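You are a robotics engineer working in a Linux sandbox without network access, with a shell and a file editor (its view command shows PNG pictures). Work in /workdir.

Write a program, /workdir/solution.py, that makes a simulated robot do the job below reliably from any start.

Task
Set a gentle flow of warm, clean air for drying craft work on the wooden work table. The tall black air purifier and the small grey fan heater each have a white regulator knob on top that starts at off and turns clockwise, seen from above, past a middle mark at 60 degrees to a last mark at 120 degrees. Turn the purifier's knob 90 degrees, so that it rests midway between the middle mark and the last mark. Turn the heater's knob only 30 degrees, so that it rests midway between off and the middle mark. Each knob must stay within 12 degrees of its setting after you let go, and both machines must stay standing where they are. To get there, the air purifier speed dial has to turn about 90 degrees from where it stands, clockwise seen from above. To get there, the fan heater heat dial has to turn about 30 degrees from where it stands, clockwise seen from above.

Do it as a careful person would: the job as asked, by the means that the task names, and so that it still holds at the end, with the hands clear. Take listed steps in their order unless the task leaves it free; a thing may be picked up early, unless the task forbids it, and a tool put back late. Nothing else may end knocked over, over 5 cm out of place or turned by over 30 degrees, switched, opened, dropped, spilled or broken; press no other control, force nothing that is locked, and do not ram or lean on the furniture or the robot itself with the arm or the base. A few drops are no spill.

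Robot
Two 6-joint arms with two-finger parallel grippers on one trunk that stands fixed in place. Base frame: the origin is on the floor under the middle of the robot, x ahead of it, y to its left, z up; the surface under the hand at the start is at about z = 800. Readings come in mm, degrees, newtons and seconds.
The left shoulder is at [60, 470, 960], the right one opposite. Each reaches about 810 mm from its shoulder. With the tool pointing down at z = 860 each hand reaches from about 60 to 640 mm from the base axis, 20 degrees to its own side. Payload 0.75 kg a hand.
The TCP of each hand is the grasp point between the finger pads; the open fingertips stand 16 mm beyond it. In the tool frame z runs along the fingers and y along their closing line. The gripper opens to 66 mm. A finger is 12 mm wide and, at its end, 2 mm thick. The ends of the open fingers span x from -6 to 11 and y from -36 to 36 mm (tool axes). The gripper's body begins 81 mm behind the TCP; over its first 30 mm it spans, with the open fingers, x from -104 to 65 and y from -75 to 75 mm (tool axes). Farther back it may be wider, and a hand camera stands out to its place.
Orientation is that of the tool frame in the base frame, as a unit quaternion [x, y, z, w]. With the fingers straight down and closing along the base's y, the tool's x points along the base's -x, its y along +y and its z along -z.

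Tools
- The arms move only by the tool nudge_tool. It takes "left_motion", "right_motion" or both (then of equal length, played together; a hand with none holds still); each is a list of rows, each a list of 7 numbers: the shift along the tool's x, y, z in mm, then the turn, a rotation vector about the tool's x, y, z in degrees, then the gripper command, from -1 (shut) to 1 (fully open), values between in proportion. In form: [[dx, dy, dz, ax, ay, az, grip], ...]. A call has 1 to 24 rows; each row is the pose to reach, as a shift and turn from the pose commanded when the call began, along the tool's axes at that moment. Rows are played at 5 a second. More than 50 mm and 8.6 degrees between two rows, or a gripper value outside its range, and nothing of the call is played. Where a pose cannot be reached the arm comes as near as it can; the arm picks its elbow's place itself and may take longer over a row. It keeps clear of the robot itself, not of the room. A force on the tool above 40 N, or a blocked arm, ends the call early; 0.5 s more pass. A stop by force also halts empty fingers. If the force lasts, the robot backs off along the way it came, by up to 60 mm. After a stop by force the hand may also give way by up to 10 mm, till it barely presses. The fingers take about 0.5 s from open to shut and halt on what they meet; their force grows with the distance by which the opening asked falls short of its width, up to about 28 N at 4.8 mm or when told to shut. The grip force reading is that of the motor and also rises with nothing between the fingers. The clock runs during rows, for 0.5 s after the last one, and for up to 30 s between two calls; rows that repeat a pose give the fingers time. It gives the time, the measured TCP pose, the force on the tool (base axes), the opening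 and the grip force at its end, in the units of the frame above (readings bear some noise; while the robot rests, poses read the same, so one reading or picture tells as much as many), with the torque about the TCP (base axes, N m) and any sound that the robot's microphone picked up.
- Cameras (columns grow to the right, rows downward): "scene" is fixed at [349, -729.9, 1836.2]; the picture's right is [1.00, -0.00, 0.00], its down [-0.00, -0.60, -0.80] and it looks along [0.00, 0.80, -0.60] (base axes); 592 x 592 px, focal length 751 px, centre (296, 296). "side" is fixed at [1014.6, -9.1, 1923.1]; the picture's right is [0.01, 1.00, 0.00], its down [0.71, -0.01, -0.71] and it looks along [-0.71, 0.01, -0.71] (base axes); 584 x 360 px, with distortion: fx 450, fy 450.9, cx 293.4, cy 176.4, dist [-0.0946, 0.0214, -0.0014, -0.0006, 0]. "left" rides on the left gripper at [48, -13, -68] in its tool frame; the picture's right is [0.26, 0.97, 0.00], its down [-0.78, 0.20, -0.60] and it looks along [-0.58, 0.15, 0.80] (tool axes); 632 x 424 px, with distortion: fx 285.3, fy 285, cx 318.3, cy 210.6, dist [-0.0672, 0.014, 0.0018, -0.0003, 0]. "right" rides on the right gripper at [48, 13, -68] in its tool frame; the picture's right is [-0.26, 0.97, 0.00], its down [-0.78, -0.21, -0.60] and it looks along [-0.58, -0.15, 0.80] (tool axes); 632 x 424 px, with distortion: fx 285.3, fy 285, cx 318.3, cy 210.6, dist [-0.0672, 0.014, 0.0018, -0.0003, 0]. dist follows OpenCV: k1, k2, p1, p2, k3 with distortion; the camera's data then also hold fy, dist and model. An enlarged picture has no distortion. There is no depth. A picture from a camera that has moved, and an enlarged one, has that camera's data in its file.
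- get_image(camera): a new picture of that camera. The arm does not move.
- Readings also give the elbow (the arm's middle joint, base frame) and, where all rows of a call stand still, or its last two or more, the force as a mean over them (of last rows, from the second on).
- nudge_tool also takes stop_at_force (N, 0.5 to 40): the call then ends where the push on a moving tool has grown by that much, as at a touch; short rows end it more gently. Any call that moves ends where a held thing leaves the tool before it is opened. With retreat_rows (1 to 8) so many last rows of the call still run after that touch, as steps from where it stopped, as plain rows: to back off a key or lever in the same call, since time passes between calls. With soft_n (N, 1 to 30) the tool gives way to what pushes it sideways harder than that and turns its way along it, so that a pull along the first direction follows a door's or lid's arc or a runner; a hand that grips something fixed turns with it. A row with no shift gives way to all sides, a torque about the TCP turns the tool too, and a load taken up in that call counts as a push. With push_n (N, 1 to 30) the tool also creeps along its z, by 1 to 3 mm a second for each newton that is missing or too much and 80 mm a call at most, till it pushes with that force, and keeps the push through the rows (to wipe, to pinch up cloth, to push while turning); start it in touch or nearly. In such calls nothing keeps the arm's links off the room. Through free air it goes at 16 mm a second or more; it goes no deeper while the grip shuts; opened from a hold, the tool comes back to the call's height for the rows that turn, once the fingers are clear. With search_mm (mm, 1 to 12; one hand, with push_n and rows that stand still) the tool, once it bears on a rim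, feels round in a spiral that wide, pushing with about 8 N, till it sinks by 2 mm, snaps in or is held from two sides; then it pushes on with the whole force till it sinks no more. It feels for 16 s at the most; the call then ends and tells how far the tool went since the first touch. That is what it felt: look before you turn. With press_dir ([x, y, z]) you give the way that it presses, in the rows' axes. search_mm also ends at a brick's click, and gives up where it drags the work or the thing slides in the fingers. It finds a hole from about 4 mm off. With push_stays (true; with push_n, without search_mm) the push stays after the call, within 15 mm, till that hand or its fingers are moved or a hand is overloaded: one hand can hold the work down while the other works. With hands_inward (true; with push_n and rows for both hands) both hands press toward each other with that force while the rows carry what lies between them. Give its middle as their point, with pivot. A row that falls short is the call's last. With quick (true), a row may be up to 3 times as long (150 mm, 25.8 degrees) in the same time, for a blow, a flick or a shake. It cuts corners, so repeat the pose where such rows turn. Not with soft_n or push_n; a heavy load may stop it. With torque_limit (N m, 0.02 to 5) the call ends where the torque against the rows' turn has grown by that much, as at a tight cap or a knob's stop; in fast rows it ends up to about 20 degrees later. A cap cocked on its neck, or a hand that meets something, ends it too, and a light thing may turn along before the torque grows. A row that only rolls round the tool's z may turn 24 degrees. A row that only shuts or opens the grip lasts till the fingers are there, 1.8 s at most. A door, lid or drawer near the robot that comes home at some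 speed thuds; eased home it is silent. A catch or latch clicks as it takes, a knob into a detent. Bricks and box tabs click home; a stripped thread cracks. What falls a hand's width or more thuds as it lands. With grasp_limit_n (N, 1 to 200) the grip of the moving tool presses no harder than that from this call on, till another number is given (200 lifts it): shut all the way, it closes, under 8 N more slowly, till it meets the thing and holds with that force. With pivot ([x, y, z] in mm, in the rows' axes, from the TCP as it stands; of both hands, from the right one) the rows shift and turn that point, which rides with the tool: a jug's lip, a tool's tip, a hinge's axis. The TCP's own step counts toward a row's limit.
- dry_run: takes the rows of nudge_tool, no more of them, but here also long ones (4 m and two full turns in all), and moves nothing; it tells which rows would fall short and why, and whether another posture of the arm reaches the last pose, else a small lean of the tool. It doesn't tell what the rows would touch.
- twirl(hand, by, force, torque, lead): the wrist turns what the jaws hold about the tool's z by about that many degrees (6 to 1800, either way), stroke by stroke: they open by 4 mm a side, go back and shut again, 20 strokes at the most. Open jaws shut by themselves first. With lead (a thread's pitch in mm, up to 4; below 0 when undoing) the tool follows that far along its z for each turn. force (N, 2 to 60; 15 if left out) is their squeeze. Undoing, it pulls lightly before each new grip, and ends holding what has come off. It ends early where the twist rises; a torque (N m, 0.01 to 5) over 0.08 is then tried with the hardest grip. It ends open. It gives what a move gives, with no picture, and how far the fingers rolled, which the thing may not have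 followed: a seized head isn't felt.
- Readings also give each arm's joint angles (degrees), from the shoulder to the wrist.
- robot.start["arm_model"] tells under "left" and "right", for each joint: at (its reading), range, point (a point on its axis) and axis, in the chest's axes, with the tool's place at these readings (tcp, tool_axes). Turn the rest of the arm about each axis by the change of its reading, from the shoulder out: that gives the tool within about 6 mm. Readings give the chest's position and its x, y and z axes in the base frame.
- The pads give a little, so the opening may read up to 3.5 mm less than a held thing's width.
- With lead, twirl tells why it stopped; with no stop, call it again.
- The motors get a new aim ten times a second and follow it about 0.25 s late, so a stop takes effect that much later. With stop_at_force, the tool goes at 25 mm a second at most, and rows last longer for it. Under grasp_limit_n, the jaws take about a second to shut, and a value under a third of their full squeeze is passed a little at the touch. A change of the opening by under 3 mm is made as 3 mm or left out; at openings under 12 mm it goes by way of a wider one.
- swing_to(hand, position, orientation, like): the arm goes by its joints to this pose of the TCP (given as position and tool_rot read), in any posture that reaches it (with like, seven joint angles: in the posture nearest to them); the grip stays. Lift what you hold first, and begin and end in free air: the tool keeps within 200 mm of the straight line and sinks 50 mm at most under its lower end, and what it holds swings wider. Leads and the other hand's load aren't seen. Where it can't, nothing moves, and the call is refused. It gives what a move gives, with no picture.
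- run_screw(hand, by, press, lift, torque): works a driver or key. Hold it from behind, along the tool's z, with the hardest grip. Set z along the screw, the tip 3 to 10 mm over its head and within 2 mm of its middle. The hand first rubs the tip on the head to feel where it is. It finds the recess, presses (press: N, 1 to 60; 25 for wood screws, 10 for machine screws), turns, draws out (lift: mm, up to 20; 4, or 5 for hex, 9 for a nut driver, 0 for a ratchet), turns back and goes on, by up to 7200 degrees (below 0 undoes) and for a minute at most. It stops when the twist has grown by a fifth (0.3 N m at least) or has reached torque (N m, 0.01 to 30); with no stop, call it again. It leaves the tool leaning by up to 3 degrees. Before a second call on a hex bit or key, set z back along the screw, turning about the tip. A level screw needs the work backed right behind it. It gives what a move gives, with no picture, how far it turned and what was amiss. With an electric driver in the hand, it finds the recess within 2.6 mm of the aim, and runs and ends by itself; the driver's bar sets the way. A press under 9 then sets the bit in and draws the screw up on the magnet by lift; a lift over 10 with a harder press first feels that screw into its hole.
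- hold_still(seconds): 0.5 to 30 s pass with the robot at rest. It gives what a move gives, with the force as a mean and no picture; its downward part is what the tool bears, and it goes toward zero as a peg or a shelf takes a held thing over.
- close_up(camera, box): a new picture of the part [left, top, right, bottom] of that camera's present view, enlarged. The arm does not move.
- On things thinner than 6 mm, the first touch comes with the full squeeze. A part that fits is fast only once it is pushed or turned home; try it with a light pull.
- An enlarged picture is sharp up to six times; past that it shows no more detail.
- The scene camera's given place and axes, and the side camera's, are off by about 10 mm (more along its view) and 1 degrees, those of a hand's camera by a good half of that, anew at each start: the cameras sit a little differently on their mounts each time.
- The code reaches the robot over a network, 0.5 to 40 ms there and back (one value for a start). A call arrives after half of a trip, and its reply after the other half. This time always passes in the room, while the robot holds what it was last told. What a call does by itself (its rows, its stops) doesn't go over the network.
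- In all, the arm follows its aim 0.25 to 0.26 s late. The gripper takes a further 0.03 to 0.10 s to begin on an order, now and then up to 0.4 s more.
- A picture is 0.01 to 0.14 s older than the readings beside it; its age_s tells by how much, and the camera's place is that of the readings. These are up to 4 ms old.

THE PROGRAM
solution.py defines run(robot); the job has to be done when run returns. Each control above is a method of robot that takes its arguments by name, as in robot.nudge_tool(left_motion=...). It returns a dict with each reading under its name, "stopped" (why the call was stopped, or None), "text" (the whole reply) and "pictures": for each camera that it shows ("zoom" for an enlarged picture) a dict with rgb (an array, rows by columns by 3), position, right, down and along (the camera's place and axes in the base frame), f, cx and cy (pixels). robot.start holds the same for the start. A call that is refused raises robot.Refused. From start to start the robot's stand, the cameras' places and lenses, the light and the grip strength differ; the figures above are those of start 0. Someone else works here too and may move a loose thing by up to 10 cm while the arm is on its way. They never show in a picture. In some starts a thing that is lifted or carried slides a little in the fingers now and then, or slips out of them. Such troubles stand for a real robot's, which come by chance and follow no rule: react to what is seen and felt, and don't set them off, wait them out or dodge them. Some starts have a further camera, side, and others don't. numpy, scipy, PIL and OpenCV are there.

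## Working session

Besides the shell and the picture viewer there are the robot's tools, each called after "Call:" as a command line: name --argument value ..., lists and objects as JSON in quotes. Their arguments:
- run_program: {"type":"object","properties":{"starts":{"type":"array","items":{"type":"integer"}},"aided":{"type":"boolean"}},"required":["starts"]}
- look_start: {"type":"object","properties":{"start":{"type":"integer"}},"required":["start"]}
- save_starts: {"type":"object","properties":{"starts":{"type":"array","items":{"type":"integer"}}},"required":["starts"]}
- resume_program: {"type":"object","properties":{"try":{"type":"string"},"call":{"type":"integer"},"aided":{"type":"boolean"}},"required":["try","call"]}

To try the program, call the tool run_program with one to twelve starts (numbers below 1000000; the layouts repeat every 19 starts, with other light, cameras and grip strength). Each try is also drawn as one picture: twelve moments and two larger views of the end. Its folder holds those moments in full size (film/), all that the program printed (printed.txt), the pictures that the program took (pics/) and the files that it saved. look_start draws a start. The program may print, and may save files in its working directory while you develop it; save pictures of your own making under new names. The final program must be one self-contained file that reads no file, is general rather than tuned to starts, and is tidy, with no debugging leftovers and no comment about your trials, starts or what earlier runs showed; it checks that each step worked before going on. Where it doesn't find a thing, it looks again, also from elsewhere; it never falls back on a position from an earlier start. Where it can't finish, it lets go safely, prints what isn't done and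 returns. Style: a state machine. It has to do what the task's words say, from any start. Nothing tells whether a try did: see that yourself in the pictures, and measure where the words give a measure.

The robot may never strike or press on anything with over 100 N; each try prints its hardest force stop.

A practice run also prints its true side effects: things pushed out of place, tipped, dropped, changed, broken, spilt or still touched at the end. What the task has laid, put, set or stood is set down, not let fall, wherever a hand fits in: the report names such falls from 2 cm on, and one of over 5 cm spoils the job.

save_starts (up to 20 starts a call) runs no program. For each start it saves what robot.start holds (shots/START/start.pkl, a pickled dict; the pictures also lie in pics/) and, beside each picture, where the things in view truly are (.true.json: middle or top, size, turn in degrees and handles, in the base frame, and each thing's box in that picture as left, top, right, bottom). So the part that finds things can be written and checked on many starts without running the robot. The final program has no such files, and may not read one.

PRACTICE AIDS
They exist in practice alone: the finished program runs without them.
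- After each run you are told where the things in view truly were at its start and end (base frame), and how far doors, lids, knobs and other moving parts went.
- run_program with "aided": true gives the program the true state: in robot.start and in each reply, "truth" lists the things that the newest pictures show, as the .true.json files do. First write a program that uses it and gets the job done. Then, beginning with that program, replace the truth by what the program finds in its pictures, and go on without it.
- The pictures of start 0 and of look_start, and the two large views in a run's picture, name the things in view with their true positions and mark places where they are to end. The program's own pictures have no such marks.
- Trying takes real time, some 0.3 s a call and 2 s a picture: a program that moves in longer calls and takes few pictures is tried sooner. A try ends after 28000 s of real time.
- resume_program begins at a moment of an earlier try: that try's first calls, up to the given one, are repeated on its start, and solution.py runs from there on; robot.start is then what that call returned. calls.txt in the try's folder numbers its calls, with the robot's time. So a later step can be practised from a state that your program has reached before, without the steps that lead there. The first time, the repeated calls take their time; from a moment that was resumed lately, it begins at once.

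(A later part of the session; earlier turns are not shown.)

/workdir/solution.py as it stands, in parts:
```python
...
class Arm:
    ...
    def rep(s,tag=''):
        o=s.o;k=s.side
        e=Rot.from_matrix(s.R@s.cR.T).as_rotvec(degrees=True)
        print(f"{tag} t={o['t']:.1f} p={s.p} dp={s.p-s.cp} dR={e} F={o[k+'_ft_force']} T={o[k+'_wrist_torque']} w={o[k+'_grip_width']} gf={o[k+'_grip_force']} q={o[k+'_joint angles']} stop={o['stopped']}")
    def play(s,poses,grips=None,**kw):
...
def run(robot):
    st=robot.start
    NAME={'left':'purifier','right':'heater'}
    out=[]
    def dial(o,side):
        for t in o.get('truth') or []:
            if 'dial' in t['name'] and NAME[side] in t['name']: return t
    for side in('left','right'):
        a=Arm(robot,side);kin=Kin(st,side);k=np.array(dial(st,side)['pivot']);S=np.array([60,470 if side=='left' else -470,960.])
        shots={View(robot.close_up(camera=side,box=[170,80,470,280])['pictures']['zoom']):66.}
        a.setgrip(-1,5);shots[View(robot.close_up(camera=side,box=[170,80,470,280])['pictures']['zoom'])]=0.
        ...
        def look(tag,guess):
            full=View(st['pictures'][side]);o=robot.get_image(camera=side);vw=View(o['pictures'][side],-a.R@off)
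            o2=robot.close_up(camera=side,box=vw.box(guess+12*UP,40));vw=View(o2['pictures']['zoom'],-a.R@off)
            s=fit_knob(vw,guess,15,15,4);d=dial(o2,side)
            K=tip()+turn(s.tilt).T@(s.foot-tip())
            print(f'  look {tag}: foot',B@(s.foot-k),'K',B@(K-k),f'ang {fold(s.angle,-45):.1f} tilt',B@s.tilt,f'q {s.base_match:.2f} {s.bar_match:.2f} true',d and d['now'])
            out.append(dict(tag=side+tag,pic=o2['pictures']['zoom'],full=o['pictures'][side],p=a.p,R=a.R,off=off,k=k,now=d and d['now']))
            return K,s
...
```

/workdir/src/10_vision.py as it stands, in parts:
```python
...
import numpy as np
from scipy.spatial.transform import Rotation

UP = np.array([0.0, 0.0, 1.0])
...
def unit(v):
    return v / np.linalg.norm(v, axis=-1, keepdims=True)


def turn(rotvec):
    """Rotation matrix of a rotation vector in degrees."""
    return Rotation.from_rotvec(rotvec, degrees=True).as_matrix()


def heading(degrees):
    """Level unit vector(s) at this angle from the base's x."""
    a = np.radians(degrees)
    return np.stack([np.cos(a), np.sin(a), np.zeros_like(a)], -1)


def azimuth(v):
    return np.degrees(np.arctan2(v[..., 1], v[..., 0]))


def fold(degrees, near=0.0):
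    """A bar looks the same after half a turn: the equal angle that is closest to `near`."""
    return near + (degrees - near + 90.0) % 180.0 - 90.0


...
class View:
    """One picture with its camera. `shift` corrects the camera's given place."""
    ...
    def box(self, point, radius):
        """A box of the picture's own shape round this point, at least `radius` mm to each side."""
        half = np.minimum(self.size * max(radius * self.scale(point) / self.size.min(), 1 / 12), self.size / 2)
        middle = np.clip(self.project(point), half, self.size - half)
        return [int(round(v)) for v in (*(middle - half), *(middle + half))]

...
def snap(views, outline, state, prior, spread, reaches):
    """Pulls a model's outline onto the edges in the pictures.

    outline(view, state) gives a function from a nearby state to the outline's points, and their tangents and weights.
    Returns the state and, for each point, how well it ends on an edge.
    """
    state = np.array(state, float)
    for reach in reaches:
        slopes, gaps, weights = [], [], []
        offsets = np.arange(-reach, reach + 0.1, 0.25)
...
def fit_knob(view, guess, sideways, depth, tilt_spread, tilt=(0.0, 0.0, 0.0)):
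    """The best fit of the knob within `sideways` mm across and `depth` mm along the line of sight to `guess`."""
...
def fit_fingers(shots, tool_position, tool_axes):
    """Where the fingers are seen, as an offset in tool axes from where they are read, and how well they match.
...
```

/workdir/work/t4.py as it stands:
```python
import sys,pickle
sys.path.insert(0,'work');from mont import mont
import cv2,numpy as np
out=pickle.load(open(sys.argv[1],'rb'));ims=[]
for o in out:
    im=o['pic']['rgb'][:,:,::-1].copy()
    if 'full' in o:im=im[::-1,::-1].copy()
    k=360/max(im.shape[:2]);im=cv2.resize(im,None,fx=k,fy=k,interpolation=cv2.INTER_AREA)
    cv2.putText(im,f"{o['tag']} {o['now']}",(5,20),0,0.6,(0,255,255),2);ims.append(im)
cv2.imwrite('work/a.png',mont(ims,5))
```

View /workdir/work/a.png

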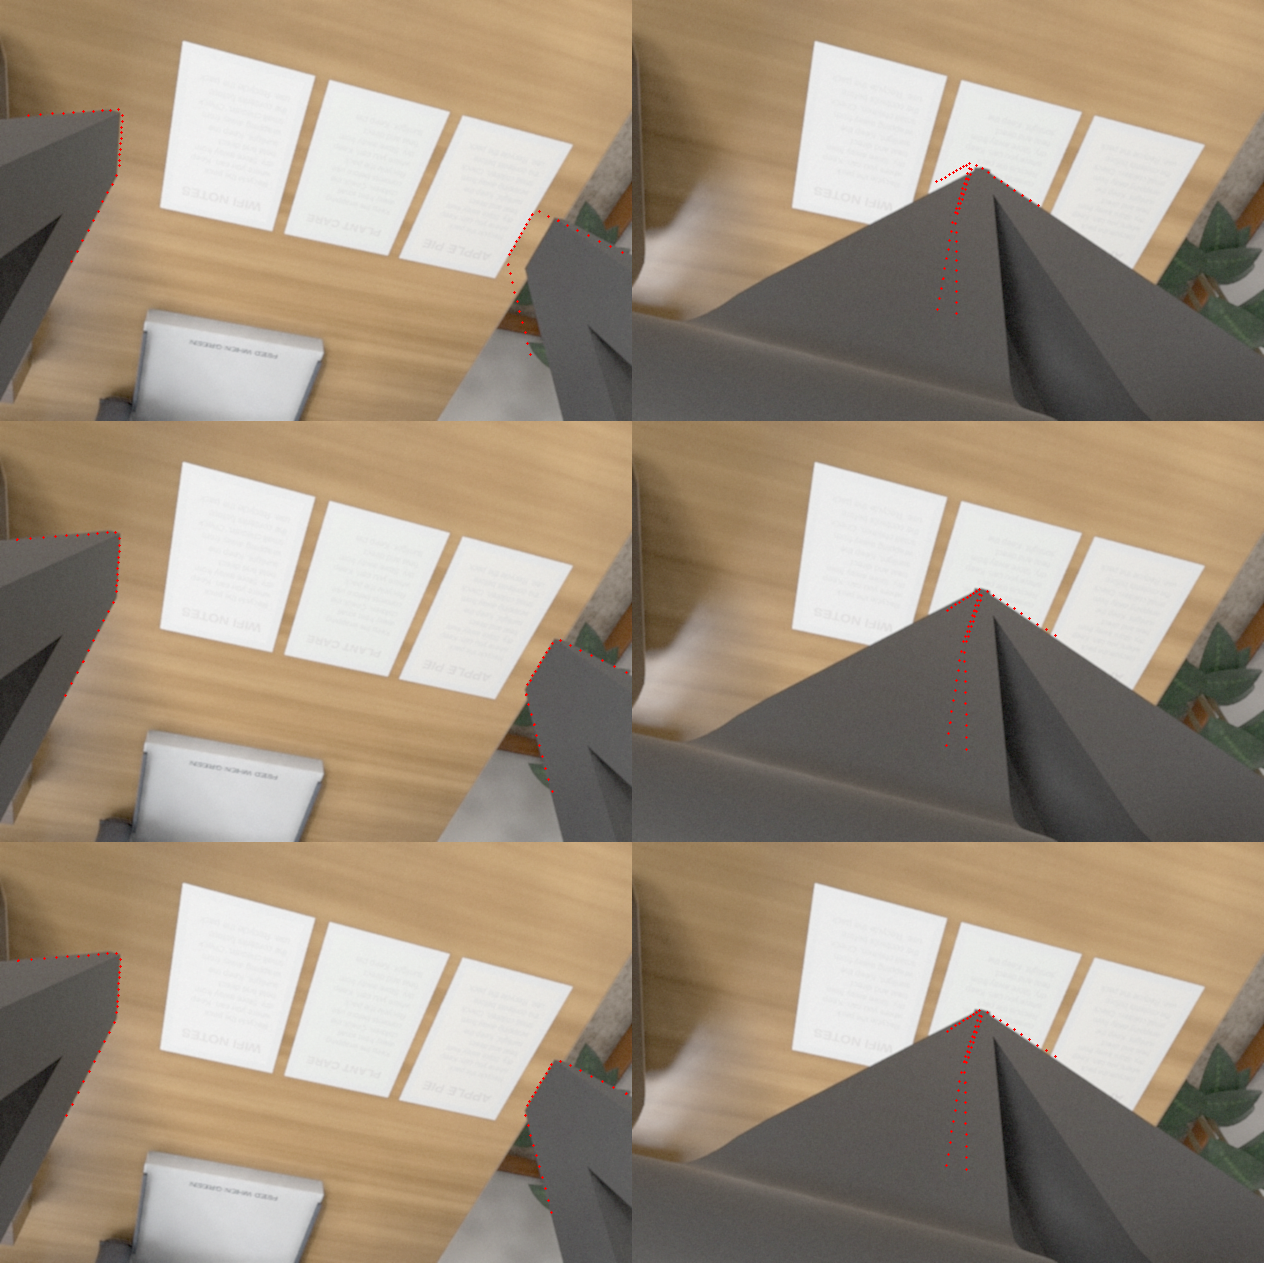

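```bash
cd /workdir; cat > src/20_arm.py <<'E'


PADS = np.array([2.5, 0.0, 9.0])  # the point between the pads that is set on a knob's axis (tool axes)
FULL_OPENING = 66.0
SHOULDER = 1  # the shoulder's place among the six joints


class Pose:
    """A tool's place and axes. `point` lies between its pads; it leans from straight down toward `facing`."""

    def __init__(self, position, axes):
        self.position, self.axes = position, axes
        self.point = position + axes @ PADS
        self.facing = azimuth(np.cross(axes[:, 1], UP))
        self.lean = np.degrees(np.arctan2(axes[:, 2] @ heading(self.facing), -axes[2, 2]))

    @classmethod
    def at(cls, point, facing, lean):
        axes = turn(facing * UP) @ turn([0, -lean, 0]) @ np.diag([-1.0, 1.0, -1.0])
        return cls(point - axes @ PADS, axes)

    def step_to(self, other):
        """The shift and turn to another pose, in this pose's axes."""
        rotation = Rotation.from_matrix(self.axes.T @ other.axes).as_rotvec(degrees=True)
        return np.r_[(other.position - self.position) @ self.axes, rotation]

    def line_to(self, other, stride):
        step = self.step_to(other)
        count = int(max(np.linalg.norm(step[:3]) / stride, np.linalg.norm(step[3:]) / 5)) + 1
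        return [Pose(self.position + self.axes @ part[:3], self.axes @ turn(part[3:]))
                for part in np.linspace(0 * step, step, count + 1)[1:]]


class Chain:
    """An arm's kinematics, from the model that the robot gives of itself."""

    def __init__(self, start, side):
        model, chest, origin = start["arm_model"][side], np.array(start["chest axes"]), start["chest position"]
        self.moving = [i for i, (low, high) in enumerate(model["range"]) if high > low]
        self.rest = np.array(model["at"])[self.moving]
        self.points = np.array(model["point"])[self.moving] @ chest + origin
        self.directions = unit(np.array(model["axis"])[self.moving] @ chest)
        axes = Rotation.from_matrix((np.array(model["tool_axes"]) @ chest).T).as_matrix()
        self.tool = Pose(np.array(model["tcp"]) @ chest + origin, axes)
        self.wrist = (self.points[4] - self.tool.position) @ axes

    def pose(self, joints):
        position, axes = self.tool.position, self.tool.axes
        for rotation, point in zip(turn((joints - self.rest)[:, None] * self.directions)[::-1], self.points[::-1]):
            position, axes = point + rotation @ (position - point), rotation @ axes
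        return Pose(position, axes)

    def stretch(self, pose):
        """The distance from the shoulder to the wrist."""
        return np.linalg.norm(pose.position + pose.axes @ self.wrist - self.points[SHOULDER])

    def joints(self, pose, near):
        return least_squares(lambda joints: self.pose(joints).step_to(pose), near).x

    def joints_from_elbow(self, point, facing, near):
        """Joints that hold the pads level at this point and facing with the shoulder as in `near`; the lean is free."""
        def miss(joints):
            pose = self.pose(joints)
            return np.r_[pose.point - point, 100 * (pose.axes[:, 1] - heading(facing + 90)),
                         10 * (joints - near)[SHOULDER]]

        return least_squares(miss, near).x


class Halted(Exception):
    """A motion ended early."""


class Arm:
    """One arm: `aim` is the pose last commanded, `pose` the one last read."""

    def __init__(self, robot, side):
        self.robot, self.side, self.chain = robot, side, Chain(robot.start, side)
        self.shoulder = self.chain.points[SHOULDER]
        self.note(robot.start)
        self.home = self.aim = self.pose
        self.opening = FULL_OPENING
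        self.camera_offset = None

    def note(self, reply):
        self.pose = Pose(np.array(reply[self.side + "_position"], float),
                         Rotation.from_quat(reply[self.side + "_tool_rot"]).as_matrix())
        self.joints = np.array(reply[self.side + "_joint angles"])[self.chain.moving]
        self.width = reply[self.side + "_grip_width"]
        self.reply = reply  #DBG

    def play(self, poses, **options):
        grip = 2 * self.opening / FULL_OPENING - 1
        for first in range(0, len(poses), 24):
            batch = poses[first:first + 24]
            rows = [[*self.aim.step_to(pose).tolist(), grip] for pose in batch]
            reply = self.robot.nudge_tool(**{self.side + "_motion": rows}, **options)
            self.note(reply)
            self.aim = self.pose if reply["stopped"] else batch[-1]
            if reply["stopped"]:
                raise Halted(reply["stopped"])

    def travel(self, pose, stride=20.0):
        self.play(self.aim.line_to(pose, stride) + [pose])

    def set_opening(self, opening, **options):
        self.opening = opening
        self.play([self.aim] * 3, **options)

    def bend(self, changes):
        """Plays these changes of the joints, each counted from the present aim."""
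        aimed = self.chain.joints(self.aim, self.joints)
        poses = [self.aim]
        for change in changes:
            poses += poses[-1].line_to(self.chain.pose(aimed + change), 15.0)
        self.play(poses[1:] + poses[-1:])

    def swivel(self, point, facing):
        """Brings the pads to this point and facing without the shoulder, whose friction makes small moves coarse."""
        present = self.chain.joints(self.pose, self.joints)
        count = int(abs(facing - self.pose.facing) / 2.5) + 1
        way = np.linspace(np.r_[self.pose.point, self.pose.facing], np.r_[point, facing], count + 1)[1:]
        self.bend([self.chain.joints_from_elbow(stop[:3], stop[3], present) - present for stop in way])

    def tip_back(self, degrees):
        """Raises the hand by the shoulder alone."""
        self.bend([-degrees * np.eye(6)[SHOULDER]])
E
sed -i 's/^from scipy.spatial.transform import Rotation/from scipy.optimize import least_squares\nfrom scipy.spatial.transform import Rotation/' src/10_vision.py
cat > work/e6.py <<'E'
import pickle
np.set_printoptions(precision=1,suppress=True,linewidth=200)
def run(robot):
    st=robot.start
    NAME={'left':'purifier','right':'heater'}
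    out=[]
    def dial(o,side):
        for t in o.get('truth') or []:
            if 'dial' in t['name'] and NAME[side] in t['name']: return t
    for side in('left','right'):
        a=Arm(robot,side);k=np.array(dial(st,side)['pivot'])
        off,m=fit_fingers({View(st['pictures'][side]):66.},a.pose.position,a.pose.axes);print(side,'fingers',off,round(m,2))
        az=azimuth(k-a.shoulder);u=heading(az);v=heading(az+90);B=np.array([u,v,UP])
        H=16
        lean=30.
        while a.chain.stretch(Pose.at(k+H*UP,az,lean))>545 and lean<63:lean+=1
        print('lean',lean,'az',round(az,1))
        def look(tag,guess):
            full=dict(st['pictures'][side]);o=robot.get_image(camera=side);vw=View(o['pictures'][side],-a.pose.axes@off)
            o2=robot.close_up(camera=side,box=vw.box(guess+12*UP,40));vw=View(o2['pictures']['zoom'],-a.pose.axes@off)
            s=fit_knob(vw,guess,15,15,4);d=dial(o2,side)
            K=a.pose.point+turn(s.tilt).T@(s.foot-a.pose.point)
            print(f'  look {tag}: K',B@(K-k),f'ang {fold(s.angle,-45):.1f} tilt',B@s.tilt,f'q {s.base_match:.2f} {s.bar_match:.2f} true',d and d['now'])
            out.append(dict(tag=side+tag,pic=o2['pictures']['zoom'],full=o['pictures'][side],p=a.pose.position,R=a.pose.axes,off=off,k=k,now=d and d['now']))
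            return K,s
        def zoom(tag):
            for cam in('scene','side'):
                if cam in st['pictures']:
                    o=robot.close_up(camera=cam,box=View(st['pictures'][cam]).box(k+12*UP-30*u,90));d=dial(o,side)
                    out.append(dict(tag=side+tag+cam,pic=o['pictures']['zoom'],k=k,now=d and d['now']))
        def rep(tag):
            d=dial(a.reply,side)
            print(f'{tag:7s} aim',B@(a.aim.point-K),'at',B@(a.pose.point-K),f'phi {a.pose.facing-az:.1f} lean {a.pose.lean:.1f} sh {a.joints[1]} el {a.joints[2]} w {a.width} F',B@a.reply[side+'_ft_force'],'now',d and (d['now'],np.array(d['pivot'])-k))
        a.opening=56.
        if side=='left':a.travel(Pose.at(a.aim.point+120*UP,0,30),30)
        a.travel(Pose.at(k-u*110+UP*80,az,lean))
        K,s=look('far',k);a0=s.angle;rep('far')
        a.travel(Pose.at(K-u*32+UP*(H+22),az,lean),10)
        K,s=look('near',K);rep('near')
        lag=a.pose.point-a.aim.point
        a.travel(Pose.at(K+UP*H-lag,az,lean),5);rep('in')
        a.tip_back(.4);rep('ease')
        K,s=look('in',K);rep('in')
        n,step=(4,22.5) if side=='left' else (2,15)
        for i in range(n):
            a.swivel(K+UP*H,az+3+step/2);rep('wind')
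            if np.linalg.norm(a.pose.point-K-UP*H)>1.5:a.swivel(K+UP*H,az+3+step/2);rep('wind')
            a.set_opening(0,grasp_limit_n=12);rep('shut')
            a.swivel(a.pose.point,a.pose.facing-step);rep('turn')
            if i==0:zoom('turn')
            a.set_opening(56.);rep('open')
        a.tip_back(3);rep('back');a.tip_back(3);rep('back')
        a.travel(Pose.at(K-u*140+UP*110,az,lean));rep('away')
        a.travel(Pose.at(K-u*110+UP*80,az,lean))
        look('after',K)
        a.travel(Pose.at(K-u*140+UP*110,az,lean))
        if side=='left':a.travel(Pose.at(a.home.point+120*UP,0,30),30)
        a.travel(a.home,30)
        pickle.dump(out,open('e6.pkl','wb'))
E
cat src/10_vision.py src/20_arm.py work/e6.py > solution.py
```

```text
(no output)
```

Call:
run_program --starts '[0,1]' --aided true

```text
start 0: the program ran to its end; ended at 102 s after 71 calls; force stops 0; side effects: none; picture: runs/007_start0/film.png
truly, at the start (base frame, mm): air purifier speed dial middle [500.0, 200.0, 1204.0], turned to 0.0 degrees (shut 0.0, open 120.0); fan heater heat dial middle [470.0, -165.0, 1034.0], turned to 0.0 degrees (shut 0.0, open 120.0); air purifier middle [500.0, 200.0, 1011.0], turned -90.0 degrees; laminating pouch middle [456.0, 460.0, 800.0], turned -90.0 degrees; laminating pouch middle [456.0, 565.0, 800.0], turned -90.0 degrees; laminating pouch middle [456.0, 670.0, 800.0], turned -90.0 degrees
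truly, at the end (base frame, mm): air purifier speed dial middle [500.0, 200.0, 1204.0], turned to 81.6 degrees (shut 0.0, open 120.0); fan heater heat dial middle [471.0, -166.0, 1034.0], turned to 27.4 degrees (shut 0.0, open 120.0); air purifier middle [500.0, 200.0, 1011.0], turned -90.0 degrees; laminating pouch middle [456.0, 460.0, 800.0], turned -90.0 degrees; laminating pouch middle [456.0, 565.0, 800.0], turned -90.0 degrees; laminating pouch middle [456.0, 670.0, 800.0], turned -90.0 degrees
truly, parts that move: air purifier speed dial turns from 0 (shut) to 120 (open) degrees: 0 at the start, 0 to 81.6 on the way, 81.6 at the end; fan heater heat dial turns from 0 (shut) to 120 (open) degrees: 0 at the start, 0 to 27.4 on the way, 27.4 at the end
now (0.0, array([0., 0., 0.]))
in      aim [ 2.8 -0.5 19.2] at [ 0.4  0.  16.9] phi 0.1 lean 29.3 sh 10.1 el 84.6 w 56.0 F [-11.4   0.3  -2.4] now (0.0, array([0., 0., 0.]))
ease    aim [ 2.2 -0.4 22.8] at [ 0.7  0.3 17.1] phi 0.3 lean 29.4 sh 10.1 el 84.5 w 56.0 F [-12.9   1.5  -6.7] now (0.0, array([0., 0., 0.]))
  look in: K [-1.9 -8.2 -3. ] ang 0.6 tilt [3.3 4.2 0. ] q 0.55 0.53 true 0.0
in      aim [ 2.9 -0.6 23.2] at [ 1.3  0.2 17.6] phi 0.3 lean 29.4 sh 10.1 el 84.5 w 56.0 F [-12.9   1.5  -6.7] now (0.0, array([0., 0., 0.]))
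wind    aim [ 1.6 -1.  21.8] at [ 2.1  0.2 19.5] phi 10.0 lean 30.3 sh 10.2 el 84.4 w 56.0 F [4.8 0.6 3.2] now (0.0, array([0., 0., 0.]))
wind    aim [-0.5 -1.2 18.3] at [-0.1 -0.9 14.7] phi 10.6 lean 29.8 sh 10.2 el 85.2 w 56.0 F [ 6.8 -0.4  4.4] now (0.0, array([0., 0., 0.]))
shut    aim [-0.5 -1.2 18.3] at [-0.5  2.  14.4] phi 11.1 lean 29.7 sh 10.2 el 85.2 w 36.6 F [1.3 3.4 1.4] now (-0.0, array([0., 0., 0.]))
turn    aim [-0.6 -1.1 18. ] at [-1.1 -0.3 13.7] phi -3.7 lean 28.8 sh 10.1 el 85.2 w 36.6 F [-5.  -1.2 -1.1] now (13.6, array([ 0., -1.,  0.]))
open    aim [-0.6 -1.1 18. ] at [-1.2 -0.3 13.6] phi -4.0 lean 28.8 sh 10.1 el 85.2 w 55.6 F [-0.2  0.3  1.6] now (13.6, array([ 0., -1.,  0.]))
wind    aim [ 0.6 -0.9 20.5] at [-0.8  0.3 14.7] phi 10.2 lean 29.4 sh 10.2 el 85.0 w 55.6 F [-4.9  1.4 -1. ] now (13.6, array([ 0., -1.,  0.]))
wind    aim [ 1.4 -1.2 21.9] at [ 0.2 -0.4 15.5] phi 10.7 lean 29.8 sh 10.2 el 85.0 w 55.6 F [-1.   1.4 -1.1] now (13.6, array([ 0., -1.,  0.]))
shut    aim [ 1.4 -1.2 21.9] at [ 0.4  1.6 16.2] phi 10.7 lean 29.9 sh 10.2 el 84.9 w 36.6 F [-8.9  1.6  0.2] now (13.8, array([ 1., -1.,  0.]))
turn    aim [ 1.2 -1.  21.6] at [-0.2 -0.4 15.2] phi -4.4 lean 29.0 sh 10.1 el 84.8 w 36.3 F [-11.7  -1.   -2. ] now (27.4, array([ 1., -1.,  0.]))
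open    aim [ 1.2 -1.  21.6] at [-0.4 -0.1 15. ] phi -4.4 lean 29.0 sh 10.1 el 84.9 w 56.3 F [3.7 0.4 0.5] now (27.4, array([ 1., -1.,  0.]))
back    aim [-3.8 -0.9 48.2] at [-2.4 -1.2 29.4] phi -4.4 lean 30.6 sh 8.6 el 84.8 w 56.3 F [-0.  -1.2 -8.9] now (27.4, array([ 1., -1.,  0.]))
back    aim [-10.1  -0.9  74.5] at [-7.6 -0.8 55.9] phi -4.4 lean 33.6 sh 5.5 el 84.8 w 56.3 F [ 1.5  0.  -7.3] now (27.4, array([ 1., -1.,  0.]))
away    aim [-140.   -0.  110.] at [-136.2    1.3  104.6] phi 0.1 lean 29.3 sh -15.7 el 97.5 w 56.3 F [12.8  2.1  5.9] now (27.4, array([ 1., -1.,  0.]))
  look after: K [-1.2 -9.7 -1.8] ang -26.6 tilt [2.4 3.9 0. ] q 0.58 0.58 true 27.4

start 1: the program ran to its end; ended at 103 s after 70 calls; force stops 0; side effects: none; picture: runs/007_start1/film.png
truly, at the start (base frame, mm): air purifier speed dial middle [650.0, 200.0, 1204.0], turned to 0.0 degrees (shut 0.0, open 120.0); fan heater heat dial middle [620.0, -165.0, 1034.0], turned to 0.0 degrees (shut 0.0, open 120.0)
truly, at the end (base frame, mm): air purifier speed dial middle [650.0, 200.0, 1204.0], turned to 82.2 degrees (shut 0.0, open 120.0); fan heater heat dial middle [620.0, -165.0, 1034.0], turned to 29.2 degrees (shut 0.0, open 120.0)
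truly, parts that move: air purifier speed dial turns from 0 (shut) to 120 (open) degrees: 0 at the start, 0 to 82.2 on the way, 82.2 at the end; fan heater heat dial turns from 0 (shut) to 120 (open) degrees: 0 at the start, 0 to 29.2 on the way, 29.2 at the end
.8   1.6  -6.5] now (0.0, array([0., 0., 0.]))
in      aim [ 2.1 -0.7 20. ] at [ 0.7 -1.  16.3] phi -0.1 lean 44.4 sh 28.3 el 62.6 w 56.0 F [-25.6   0.1  -8.7] now (0.0, array([0., 0., 0.]))
ease    aim [ 1.5 -0.7 24.4] at [ 0.6 -0.8 16.3] phi -0.1 lean 44.3 sh 28.3 el 62.6 w 56.0 F [-20.6   0.5  -8.1] now (0.0, array([0., 0., 0.]))
  look in: K [-0.3 -3.5  0.1] ang -1.4 tilt [3.2 0.9 0. ] q 0.59 0.40 true 0.0
in      aim [ 2.  -1.5 24.8] at [ 1.1 -1.6 16.8] phi -0.1 lean 44.3 sh 28.3 el 62.6 w 56.0 F [-20.6   0.5  -8.1] now (0.0, array([0., 0., 0.]))
wind    aim [ 1.  -0.3 24.4] at [ 2.6  0.2 20.8] phi 10.3 lean 45.9 sh 28.4 el 62.5 w 56.0 F [6.5 0.6 3. ] now (0.0, array([0., 0., 0.]))
wind    aim [-1.7 -0.5 19.6] at [ 0.2  0.2 17.2] phi 10.8 lean 45.1 sh 28.4 el 62.8 w 56.0 F [2.5 1.3 1.6] now (0.0, array([0., 0., 0.]))
shut    aim [-1.7 -0.5 19.6] at [-0.8  0.8 15.1] phi 10.7 lean 44.8 sh 28.4 el 63.0 w 36.9 F [-10.7   2.7  -0.5] now (-0.0, array([0., 0., 0.]))
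turn    aim [-1.8 -0.2 19.1] at [-1.3  0.7 13.9] phi -3.8 lean 43.6 sh 28.3 el 62.9 w 36.9 F [-11.5  -0.2  -0.3] now (14.3, array([0., 0., 0.]))
open    aim [-1.8 -0.2 19.1] at [-2.  -0.4 13.7] phi -4.3 lean 43.3 sh 28.3 el 62.8 w 55.8 F [-15.6  -0.7  -5.7] now (14.4, array([0., 0., 0.]))
wind    aim [ 0.2 -0.3 21.9] at [ 1.4  0.4 18.6] phi 10.5 lean 45.6 sh 28.4 el 62.8 w 55.8 F [4.8 0.4 4.6] now (14.4, array([0., 0., 0.]))
wind    aim [-1.1 -0.7 19.3] at [ 1.1  0.2 17.8] phi 10.4 lean 45.6 sh 28.4 el 62.9 w 55.8 F [3.4 0.9 3.2] now (14.4, array([0., 0., 0.]))
shut    aim [-1.1 -0.7 19.3] at [ 0.4  0.9 15.4] phi 10.7 lean 45.2 sh 28.4 el 63.1 w 36.2 F [-6.1  0.6  0.2] now (14.6, array([0., 0., 0.]))
turn    aim [-1.2 -0.6 19. ] at [-0.5  0.3 14.4] phi -4.2 lean 43.7 sh 28.4 el 62.7 w 36.2 F [-13.4   0.    0.8] now (29.1, array([0., 0., 0.]))
open    aim [-1.2 -0.6 19. ] at [-0.7 -0.4 14. ] phi -4.5 lean 43.6 sh 28.4 el 62.6 w 56.2 F [-13.1  -0.7  -4.8] now (29.2, array([0., 0., 0.]))
back    aim [-6.4 -0.7 52.2] at [-2.3 -1.1 28.6] phi -4.4 lean 45.1 sh 27.1 el 62.8 w 56.2 F [26.8  0.2  6.6] now (29.2, array([0., 0., 0.]))
back    aim [-13.2  -0.8  85.1] at [-7.8 -0.6 59. ] phi -4.5 lean 47.7 sh 24.3 el 62.8 w 56.2 F [16.2  1.5  1.2] now (29.2, array([0., 0., 0.]))
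away    aim [-140.    0.  110.] at [-133.4   -0.8   97.3] phi -0.1 lean 44.0 sh 0.3 el 87.2 w 56.2 F [18.   1.2  5.7] now (29.2, array([0., 0., 0.]))
  look after: K [ 1.8 -6.8  0.8] ang -30.7 tilt [3.3 0.5 0. ] q 0.59 0.52 true 29.2
```

```bash
cd /workdir; for s in 0 1; do sed -n '1,/right fingers/p' runs/007_start$s/printed.txt | sed 's/array//' | cut -c1-190; done; python work/t4.py runs/007_start1/e6.pkl
```

```text
left fingers [ 4.8  1.8 -6.1] 0.59
lean 45.0 az -31.5
  look far: K [ 0.5 -0.   2.3] ang -1.6 tilt [-1.5  1.8  0. ] q 0.52 0.40 true 0.0
far     aim [-110.5    0.    77.7] at [-113.6    0.9   75.5] phi 0.6 lean 44.5 sh -10.9 el 69.6 w 56.0 F [-11.9   1.  -13. ] now (0.0, ([0., 0., 0.]))
  look near: K [-0.2  2.4  1. ] ang -1.2 tilt [-1.7  2.3  0. ] q 0.50 0.42 true 0.0
near    aim [-31.4  -2.4  39.3] at [-34.1  -3.8  36.1] phi -0.0 lean 44.4 sh 0.8 el 65.2 w 56.0 F [-14.5  -0.5 -13.4] now (0.0, ([0., 0., 0.]))
in      aim [ 2.7  1.4 19.2] at [ 0.5 -0.7 16.4] phi -0.0 lean 44.4 sh 6.5 el 62.0 w 56.0 F [-16.2  -1.9 -12.7] now (0.0, ([0., 0., 0.]))
ease    aim [ 0.9  1.4 22.8] at [ 0.1 -0.9 21.6] phi 0.0 lean 44.9 sh 6.5 el 61.1 w 56.0 F [-1.8 -0.7  2.3] now (0.0, ([0., 0., 0.]))
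  look in: K [-0.1  3.4  0.5] ang -1.7 tilt [-1.7  2.1  0. ] q 0.44 0.48 true 0.0
in      aim [ 0.8  0.4 23.3] at [-0.  -1.8 22. ] phi 0.0 lean 44.9 sh 6.5 el 61.1 w 56.0 F [-1.8 -0.7  2.3] now (0.0, ([0., 0., 0.]))
wind    aim [ 0.8  2.  16.7] at [ 0.9  1.3 15.8] phi 14.0 lean 46.0 sh 6.5 el 63.0 w 56.0 F [1.7 0.5 5. ] now (0.0, ([0., 0., 0.]))
wind    aim [-0.1  0.7 16.9] at [ 0.7 -0.  16.3] phi 14.3 lean 46.2 sh 6.5 el 63.1 w 56.0 F [5.8 0.9 7.3] now (0.0, ([0., 0., 0.]))
shut    aim [-0.1  0.7 16.9] at [ 0.4  1.5 15.8] phi 14.8 lean 46.1 sh 6.5 el 63.1 w 35.7 F [-2.8  3.  -0.2] now (0.1, ([0., 0., 0.]))
turn    aim [-0.1  0.5 17.9] at [ 0.8 -1.  18.5] phi -7.8 lean 45.2 sh 6.5 el 62.1 w 35.6 F [ 3.1 -1.   4. ] now (22.0, ([0., 0., 0.]))
open    aim [-0.1  0.5 17.9] at [-0.1 -0.9 18. ] phi -7.8 lean 45.0 sh 6.5 el 62.0 w 55.6 F [-10.3   0.5 -11.3] now (22.0, ([0., 0., 0.]))
wind    aim [-0.   1.3 14.7] at [-0.4  1.  16.4] phi 13.8 lean 45.8 sh 6.4 el 62.9 w 55.6 F [4.8 0.5 6.8] now (22.0, ([0., 0., 0.]))
shut    aim [-0.   1.3 14.7] at [-0.3  1.  15.4] phi 13.9 lean 45.7 sh 6.5 el 63.0 w 36.0 F [-3.4  1.1  0.2] now (22.0, ([0., 0., 0.]))
turn    aim [-0.   1.5 15.4] at [-0.1 -0.9 17.8] phi -8.5 lean 45.3 sh 6.3 el 62.5 w 36.0 F [ 1.8 -1.1  6.8] now (43.9, ([0., 0., 0.]))
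open    aim [-0.   1.5 15.4] at [-0.9 -0.9 17.6] phi -8.7 lean 45.0 sh 6.3 el 62.4 w 56.0 F [-8.5 -1.3 -7.7] now (43.9, ([0., 0., 0.]))
wind    aim [ 0.8  2.  13.1] at [-0.3  1.1 14.4] phi 14.2 lean 45.8 sh 6.4 el 63.4 w 56.0 F [-8.   2.7 -4.1] now (43.9, ([0., 0., 0.]))
wind    aim [ 1.2  0.9 14.7] at [ 0.3  0.5 14.5] phi 14.1 lean 45.9 sh 6.4 el 63.4 w 56.0 F [2.6 1.1 7.4] now (43.9, ([0., 0., 0.]))
shut    aim [ 1.2  0.9 14.7] at [ 0.3  1.1 13.7] phi 14.4 lean 45.9 sh 6.4 el 63.5 w 36.1 F [1.5 0.4 6.8] now (43.8, ([0., 0., 0.]))
turn    aim [ 1.2  1.3 15.8] at [ 0.7 -0.9 16.5] phi -8.1 lean 45.2 sh 6.4 el 62.6 w 36.1 F [-8.  -1.3  0.5] now (65.8, ([0., 0., 0.]))
open    aim [ 1.2  1.3 15.8] at [-0.2 -0.9 15.9] phi -8.3 lean 44.9 sh 6.4 el 62.5 w 56.1 F [-9.5  0.3 -8.9] now (59.4, ([0., 0., 0.]))
wind    aim [ 1.4  1.7 15. ] at [ 0.1  1.2 17. ] phi 14.2 lean 46.3 sh 6.3 el 63.2 w 56.1 F [3.4 0.3 8.7] now (59.4, ([0., 0., 0.]))
wind    aim [ 1.3  0.4 14.1] at [ 0.7  0.1 15.6] phi 14.1 lean 46.3 sh 6.3 el 63.4 w 56.1 F [3.7 1.1 7.8] now (59.4, ([0., 0., 0.]))
shut    aim [ 1.3  0.4 14.1] at [ 0.8  1.5 15.2] phi 14.4 lean 46.2 sh 6.3 el 63.5 w 36.0 F [ 5.   1.3 10. ] now (59.6, ([0., 0., 0.]))
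turn    aim [ 1.3  0.6 14.6] at [ 0.9 -1.2 17.5] phi -8.1 lean 45.5 sh 6.4 el 62.6 w 36.0 F [-5.9 -0.3 -0.1] now (81.6, ([0., 0., 0.]))
open    aim [ 1.3  0.6 14.6] at [ 0.1 -1.2 17.1] phi -8.1 lean 45.2 sh 6.4 el 62.5 w 56.0 F [-8.6 -0.3 -9. ] now (81.6, ([0., 0., 0.]))
back    aim [-12.4  -0.4  41.3] at [-5.3 -0.7 26.5] phi -8.1 lean 46.3 sh 5.1 el 62.8 w 56.0 F [20.   2.  12.7] now (81.6, ([0., 0., 0.]))
back    aim [-27.4  -1.4  67.2] at [-19.   -1.2  51.5] phi -8.1 lean 49.1 sh 2.2 el 62.9 w 56.0 F [14.1  2.3  9.1] now (81.6, ([0., 0., 0.]))
away    aim [-140.   -0.  110.] at [-132.1    0.    98.3] phi -0.0 lean 43.3 sh -10.7 el 63.9 w 56.0 F [ 2.   2.5 -8.1] now (81.6, ([0., 0., 0.]))
  look after: K [-1.3  0.6  1.3] ang -82.0 tilt [-2.   0.9  0. ] q 0.51 0.38 true 81.6
right fingers [-5.6 -5.2  4.2] 0.73
left fingers [5.4 0.  4.6] 0.71
lean 63.0 az -24.6
  look far: K [0.3 0.6 5.4] ang 0.9 tilt [-1.2  0.4  0. ] q 0.54 0.55 true 0.0
far     aim [-110.3   -0.6   74.6] at [-112.     1.3   71.2] phi 0.4 lean 62.0 sh 3.2 el 64.7 w 56.0 F [-14.8   0.6 -12.5] now (0.0, ([0., 0., 0.]))
  look near: K [ 0.2 -0.8  4.8] ang 1.2 tilt [-1.4  0.6  0. ] q 0.53 0.49 true 0.0
near    aim [-31.9   1.4  38.6] at [-32.2   1.7  36.1] phi 0.1 lean 62.5 sh 18.7 el 50.3 w 56.0 F [-22.7  -0.1 -15.9] now (0.0, ([0., 0., 0.]))
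in      aim [ 0.4 -0.3 18.5] at [ 0.   0.2 16.2] phi 0.2 lean 62.6 sh 26.2 el 42.4 w 56.0 F [-26.2   1.1 -16.4] now (0.0, ([0., 0., 0.]))
ease    aim [-1.4 -0.3 23. ] at [-0.1  0.2 17.9] phi 0.2 lean 62.6 sh 26.2 el 41.9 w 56.0 F [-2.2  0.7  0.2] now (0.0, ([0., 0., 0.]))
  look in: K [-0.  -1.5  4.5] ang 1.3 tilt [-1.4  0.7  0. ] q 0.52 0.36 true 0.0
in      aim [-1.3  0.4 23.3] at [ 0.1  0.9 18.2] phi 0.2 lean 62.6 sh 26.2 el 41.9 w 56.0 F [-2.2  0.7  0.2] now (0.0, ([0., 0., 0.]))
wind    aim [-1.3 -1.  20.3] at [ 0.6 -0.  18.1] phi 13.8 lean 65.4 sh 26.3 el 43.7 w 56.0 F [ 7.  -0.6  7.4] now (0.0, ([0., 0., 0.]))
wind    aim [-1.9 -1.  18.2] at [ 0.3 -0.4 14.9] phi 14.3 lean 65.2 sh 26.3 el 44.2 w 56.0 F [13.7  0.  13.1] now (0.0, ([0., 0., 0.]))
shut    aim [-1.9 -1.  18.2] at [ 0.3 -0.7 14.8] phi 14.2 lean 65.2 sh 26.3 el 44.2 w 36.0 F [18.1 -1.7 15.7] now (0.2, ([0., 0., 0.]))
turn    aim [-1.9 -1.3 18.5] at [ 0.3  0.  14.1] phi -8.1 lean 62.9 sh 26.4 el 42.6 w 35.9 F [ 4.  -1.5  2.2] now (22.9, ([0., 0., 0.]))
open    aim [-1.9 -1.3 18.5] at [ 0.  -0.7 13.6] phi -8.2 lean 62.7 sh 26.4 el 42.6 w 55.9 F [5.8 0.1 6.7] now (23.0, ([0., 0., 0.]))
wind    aim [-1.9 -1.1 20.1] at [ 0.2 -1.1 16.6] phi 13.8 lean 64.9 sh 26.5 el 43.4 w 55.9 F [12.1 -0.9  9.8] now (23.0, ([0., 0., 0.]))
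shut    aim [-1.9 -1.1 20.1] at [ 1.  -0.9 14.8] phi 14.0 lean 64.9 sh 26.5 el 43.8 w 36.0 F [-18.7   5.1  -8.4] now (23.0, ([0., 0., 0.]))
turn    aim [-1.9 -0.8 20.1] at [ 0.9 -0.3 13.9] phi -8.3 lean 63.0 sh 26.5 el 42.7 w 35.9 F [ 7.6 -0.1  5.8] now (45.8, ([0., 0., 0.]))
open    aim [-1.9 -0.8 20.1] at [ 0.9 -0.7 13.7] phi -8.4 lean 63.0 sh 26.5 el 42.7 w 55.9 F [ 3.6 -0.1  4. ] now (45.8, ([0., 0., 0.]))
wind    aim [-2.7 -0.1 22. ] at [ 0.1 -0.2 17.3] phi 14.2 lean 65.0 sh 26.6 el 43.2 w 55.9 F [3.7 0.7 3.2] now (45.8, ([0., 0., 0.]))
shut    aim [-2.7 -0.1 22. ] at [ 0.6 -0.7 14.3] phi 14.2 lean 64.9 sh 26.6 el 43.7 w 36.0 F [-8.4  1.3 -0.7] now (45.9, ([0., 0., 0.]))
turn    aim [-2.8 -0.6 22.4] at [ 0.6 -0.2 13.8] phi -8.1 lean 62.6 sh 26.7 el 42.2 w 36.0 F [ 3.6 -1.   2.6] now (68.3, ([0., 0., 0.]))
open    aim [-2.8 -0.6 22.4] at [ 0.6 -0.2 13.7] phi -8.1 lean 62.6 sh 26.7 el 42.2 w 56.0 F [-0.3 -0.6 -0.2] now (59.4, ([0., 0., 0.]))
wind    aim [-3.3 -0.5 23.6] at [ 0.7 -0.5 13.2] phi 13.7 lean 64.4 sh 26.7 el 43.3 w 56.0 F [18.2 -2.  12.7] now (59.4, ([0., 0., 0.]))
wind    aim [-4.1  0.  26.4] at [ 0.6  0.6 14.1] phi 14.2 lean 64.6 sh 26.7 el 43.4 w 56.0 F [-1.9  2.2 -4. ] now (59.4, ([0., 0., 0.]))
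shut    aim [-4.1  0.  26.4] at [-0.  -0.9 14. ] phi 14.3 lean 64.5 sh 26.7 el 43.3 w 36.5 F [-9.1  1.1 -2.8] now (59.8, ([0., 0., 0.]))
turn    aim [-4.1 -0.3 26.6] at [-0.2 -0.  13.1] phi -7.9 lean 62.1 sh 26.9 el 41.6 w 36.5 F [13.2  0.1  6.6] now (82.1, ([0., 0., 0.]))
open    aim [-4.1 -0.3 26.6] at [ 0.9 -0.7 13. ] phi -7.9 lean 62.3 sh 26.9 el 41.9 w 56.5 F [16.1  1.   9.5] now (82.2, ([0., 0., 0.]))
back    aim [-18.8  -1.1  59.9] at [-8.7 -1.7 35.9] phi -7.9 lean 64.2 sh 24.9 el 41.7 w 56.5 F [29.8  1.  16.9] now (82.2, ([0., 0., 0.]))
back    aim [-35.2  -2.   92.4] at [-23.   -2.5  67.7] phi -7.9 lean 67.1 sh 22.2 el 41.3 w 56.5 F [13.9 -0.5  2.1] now (82.2, ([0., 0., 0.]))
away    aim [-140.   -0.  110.] at [-129.6    0.4   97.9] phi -0.0 lean 61.5 sh 2.3 el 59.9 w 56.5 F [16.6  1.3 12.5] now (82.2, ([0., 0., 0.]))
  look after: K [-1.2  0.9  4.1] ang -79.0 tilt [-1.3 -0.3  0. ] q 0.55 0.47 true 82.2
right fingers [-11.1  -1.2   9.5] 0.73
```

View /workdir/work/a.png

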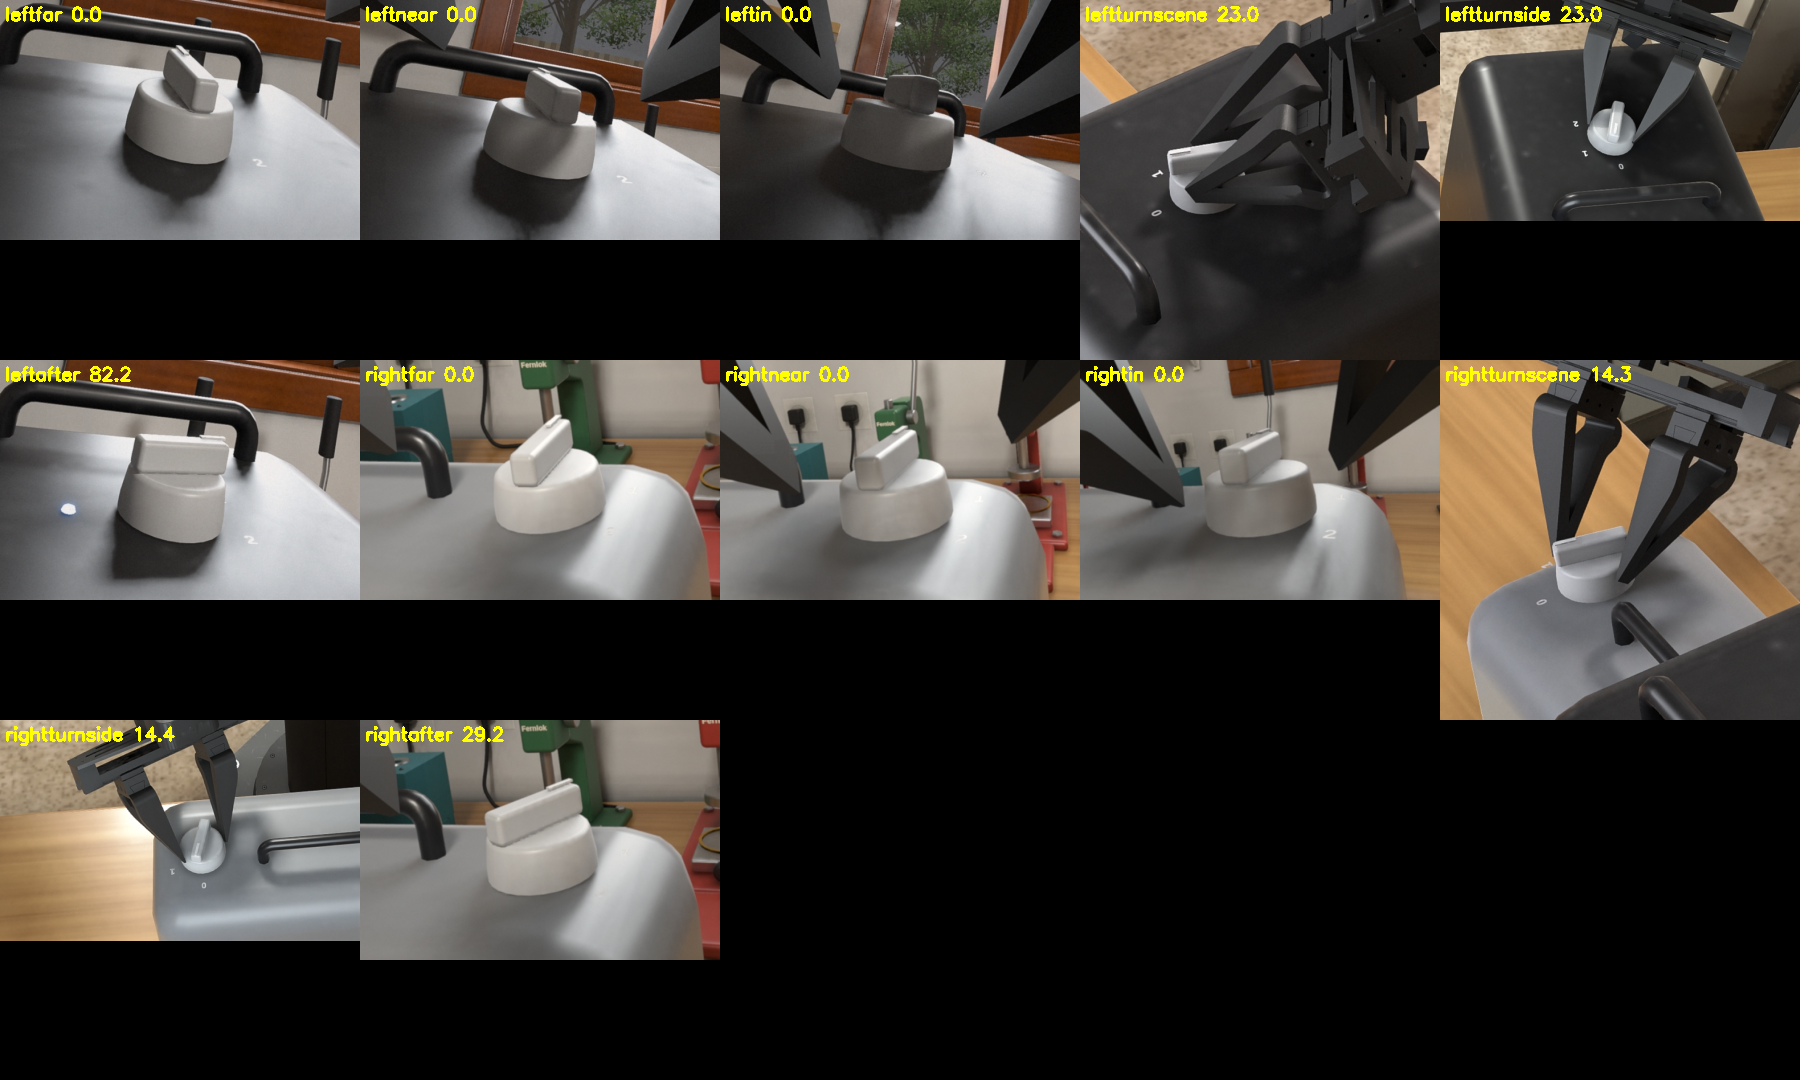

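```bash
cd /workdir; python - <<'E'
s=open('work/e6.py').read()
i=s.index("        n,step=(4,22.5)")
s=s[:i].replace("for side in('left','right'):","for side in('left',):").replace("a.tip_back(.4)","a.tip_back(.9)")+'''        step=16
        for h in(19,22,25,28,31):
            for _ in range(2):a.swivel(K+UP*h,az+3+step/2)
            a.set_opening(0,grasp_limit_n=12);rep('shut')
            a.swivel(a.pose.point,a.pose.facing-step)
            a.set_opening(56.);rep('open')
        a.tip_back(3);rep('back');a.tip_back(3);rep('back')
        a.travel(Pose.at(K-u*140+UP*110,az,lean));rep('away')
        for b in(60,45,35,28,22,17,22,28,35,45,60):
            try:a.travel(Pose.at(K-u*b+UP*70,az,lean),5)
            except Halted as e:print('HALT',e)
            rep(f'b{b}')
        a.travel(Pose.at(K-u*140+UP*110,az,lean))
        a.travel(Pose.at(a.home.point+120*UP,0,30),30)
'''
s=s.replace("(d['now'],np.array(d['pivot'])-k)","d['now']")
open('work/e7.py','w').write(s)
E
cat src/10_vision.py src/20_arm.py work/e7.py > solution.py
```

```text
(no output)
```

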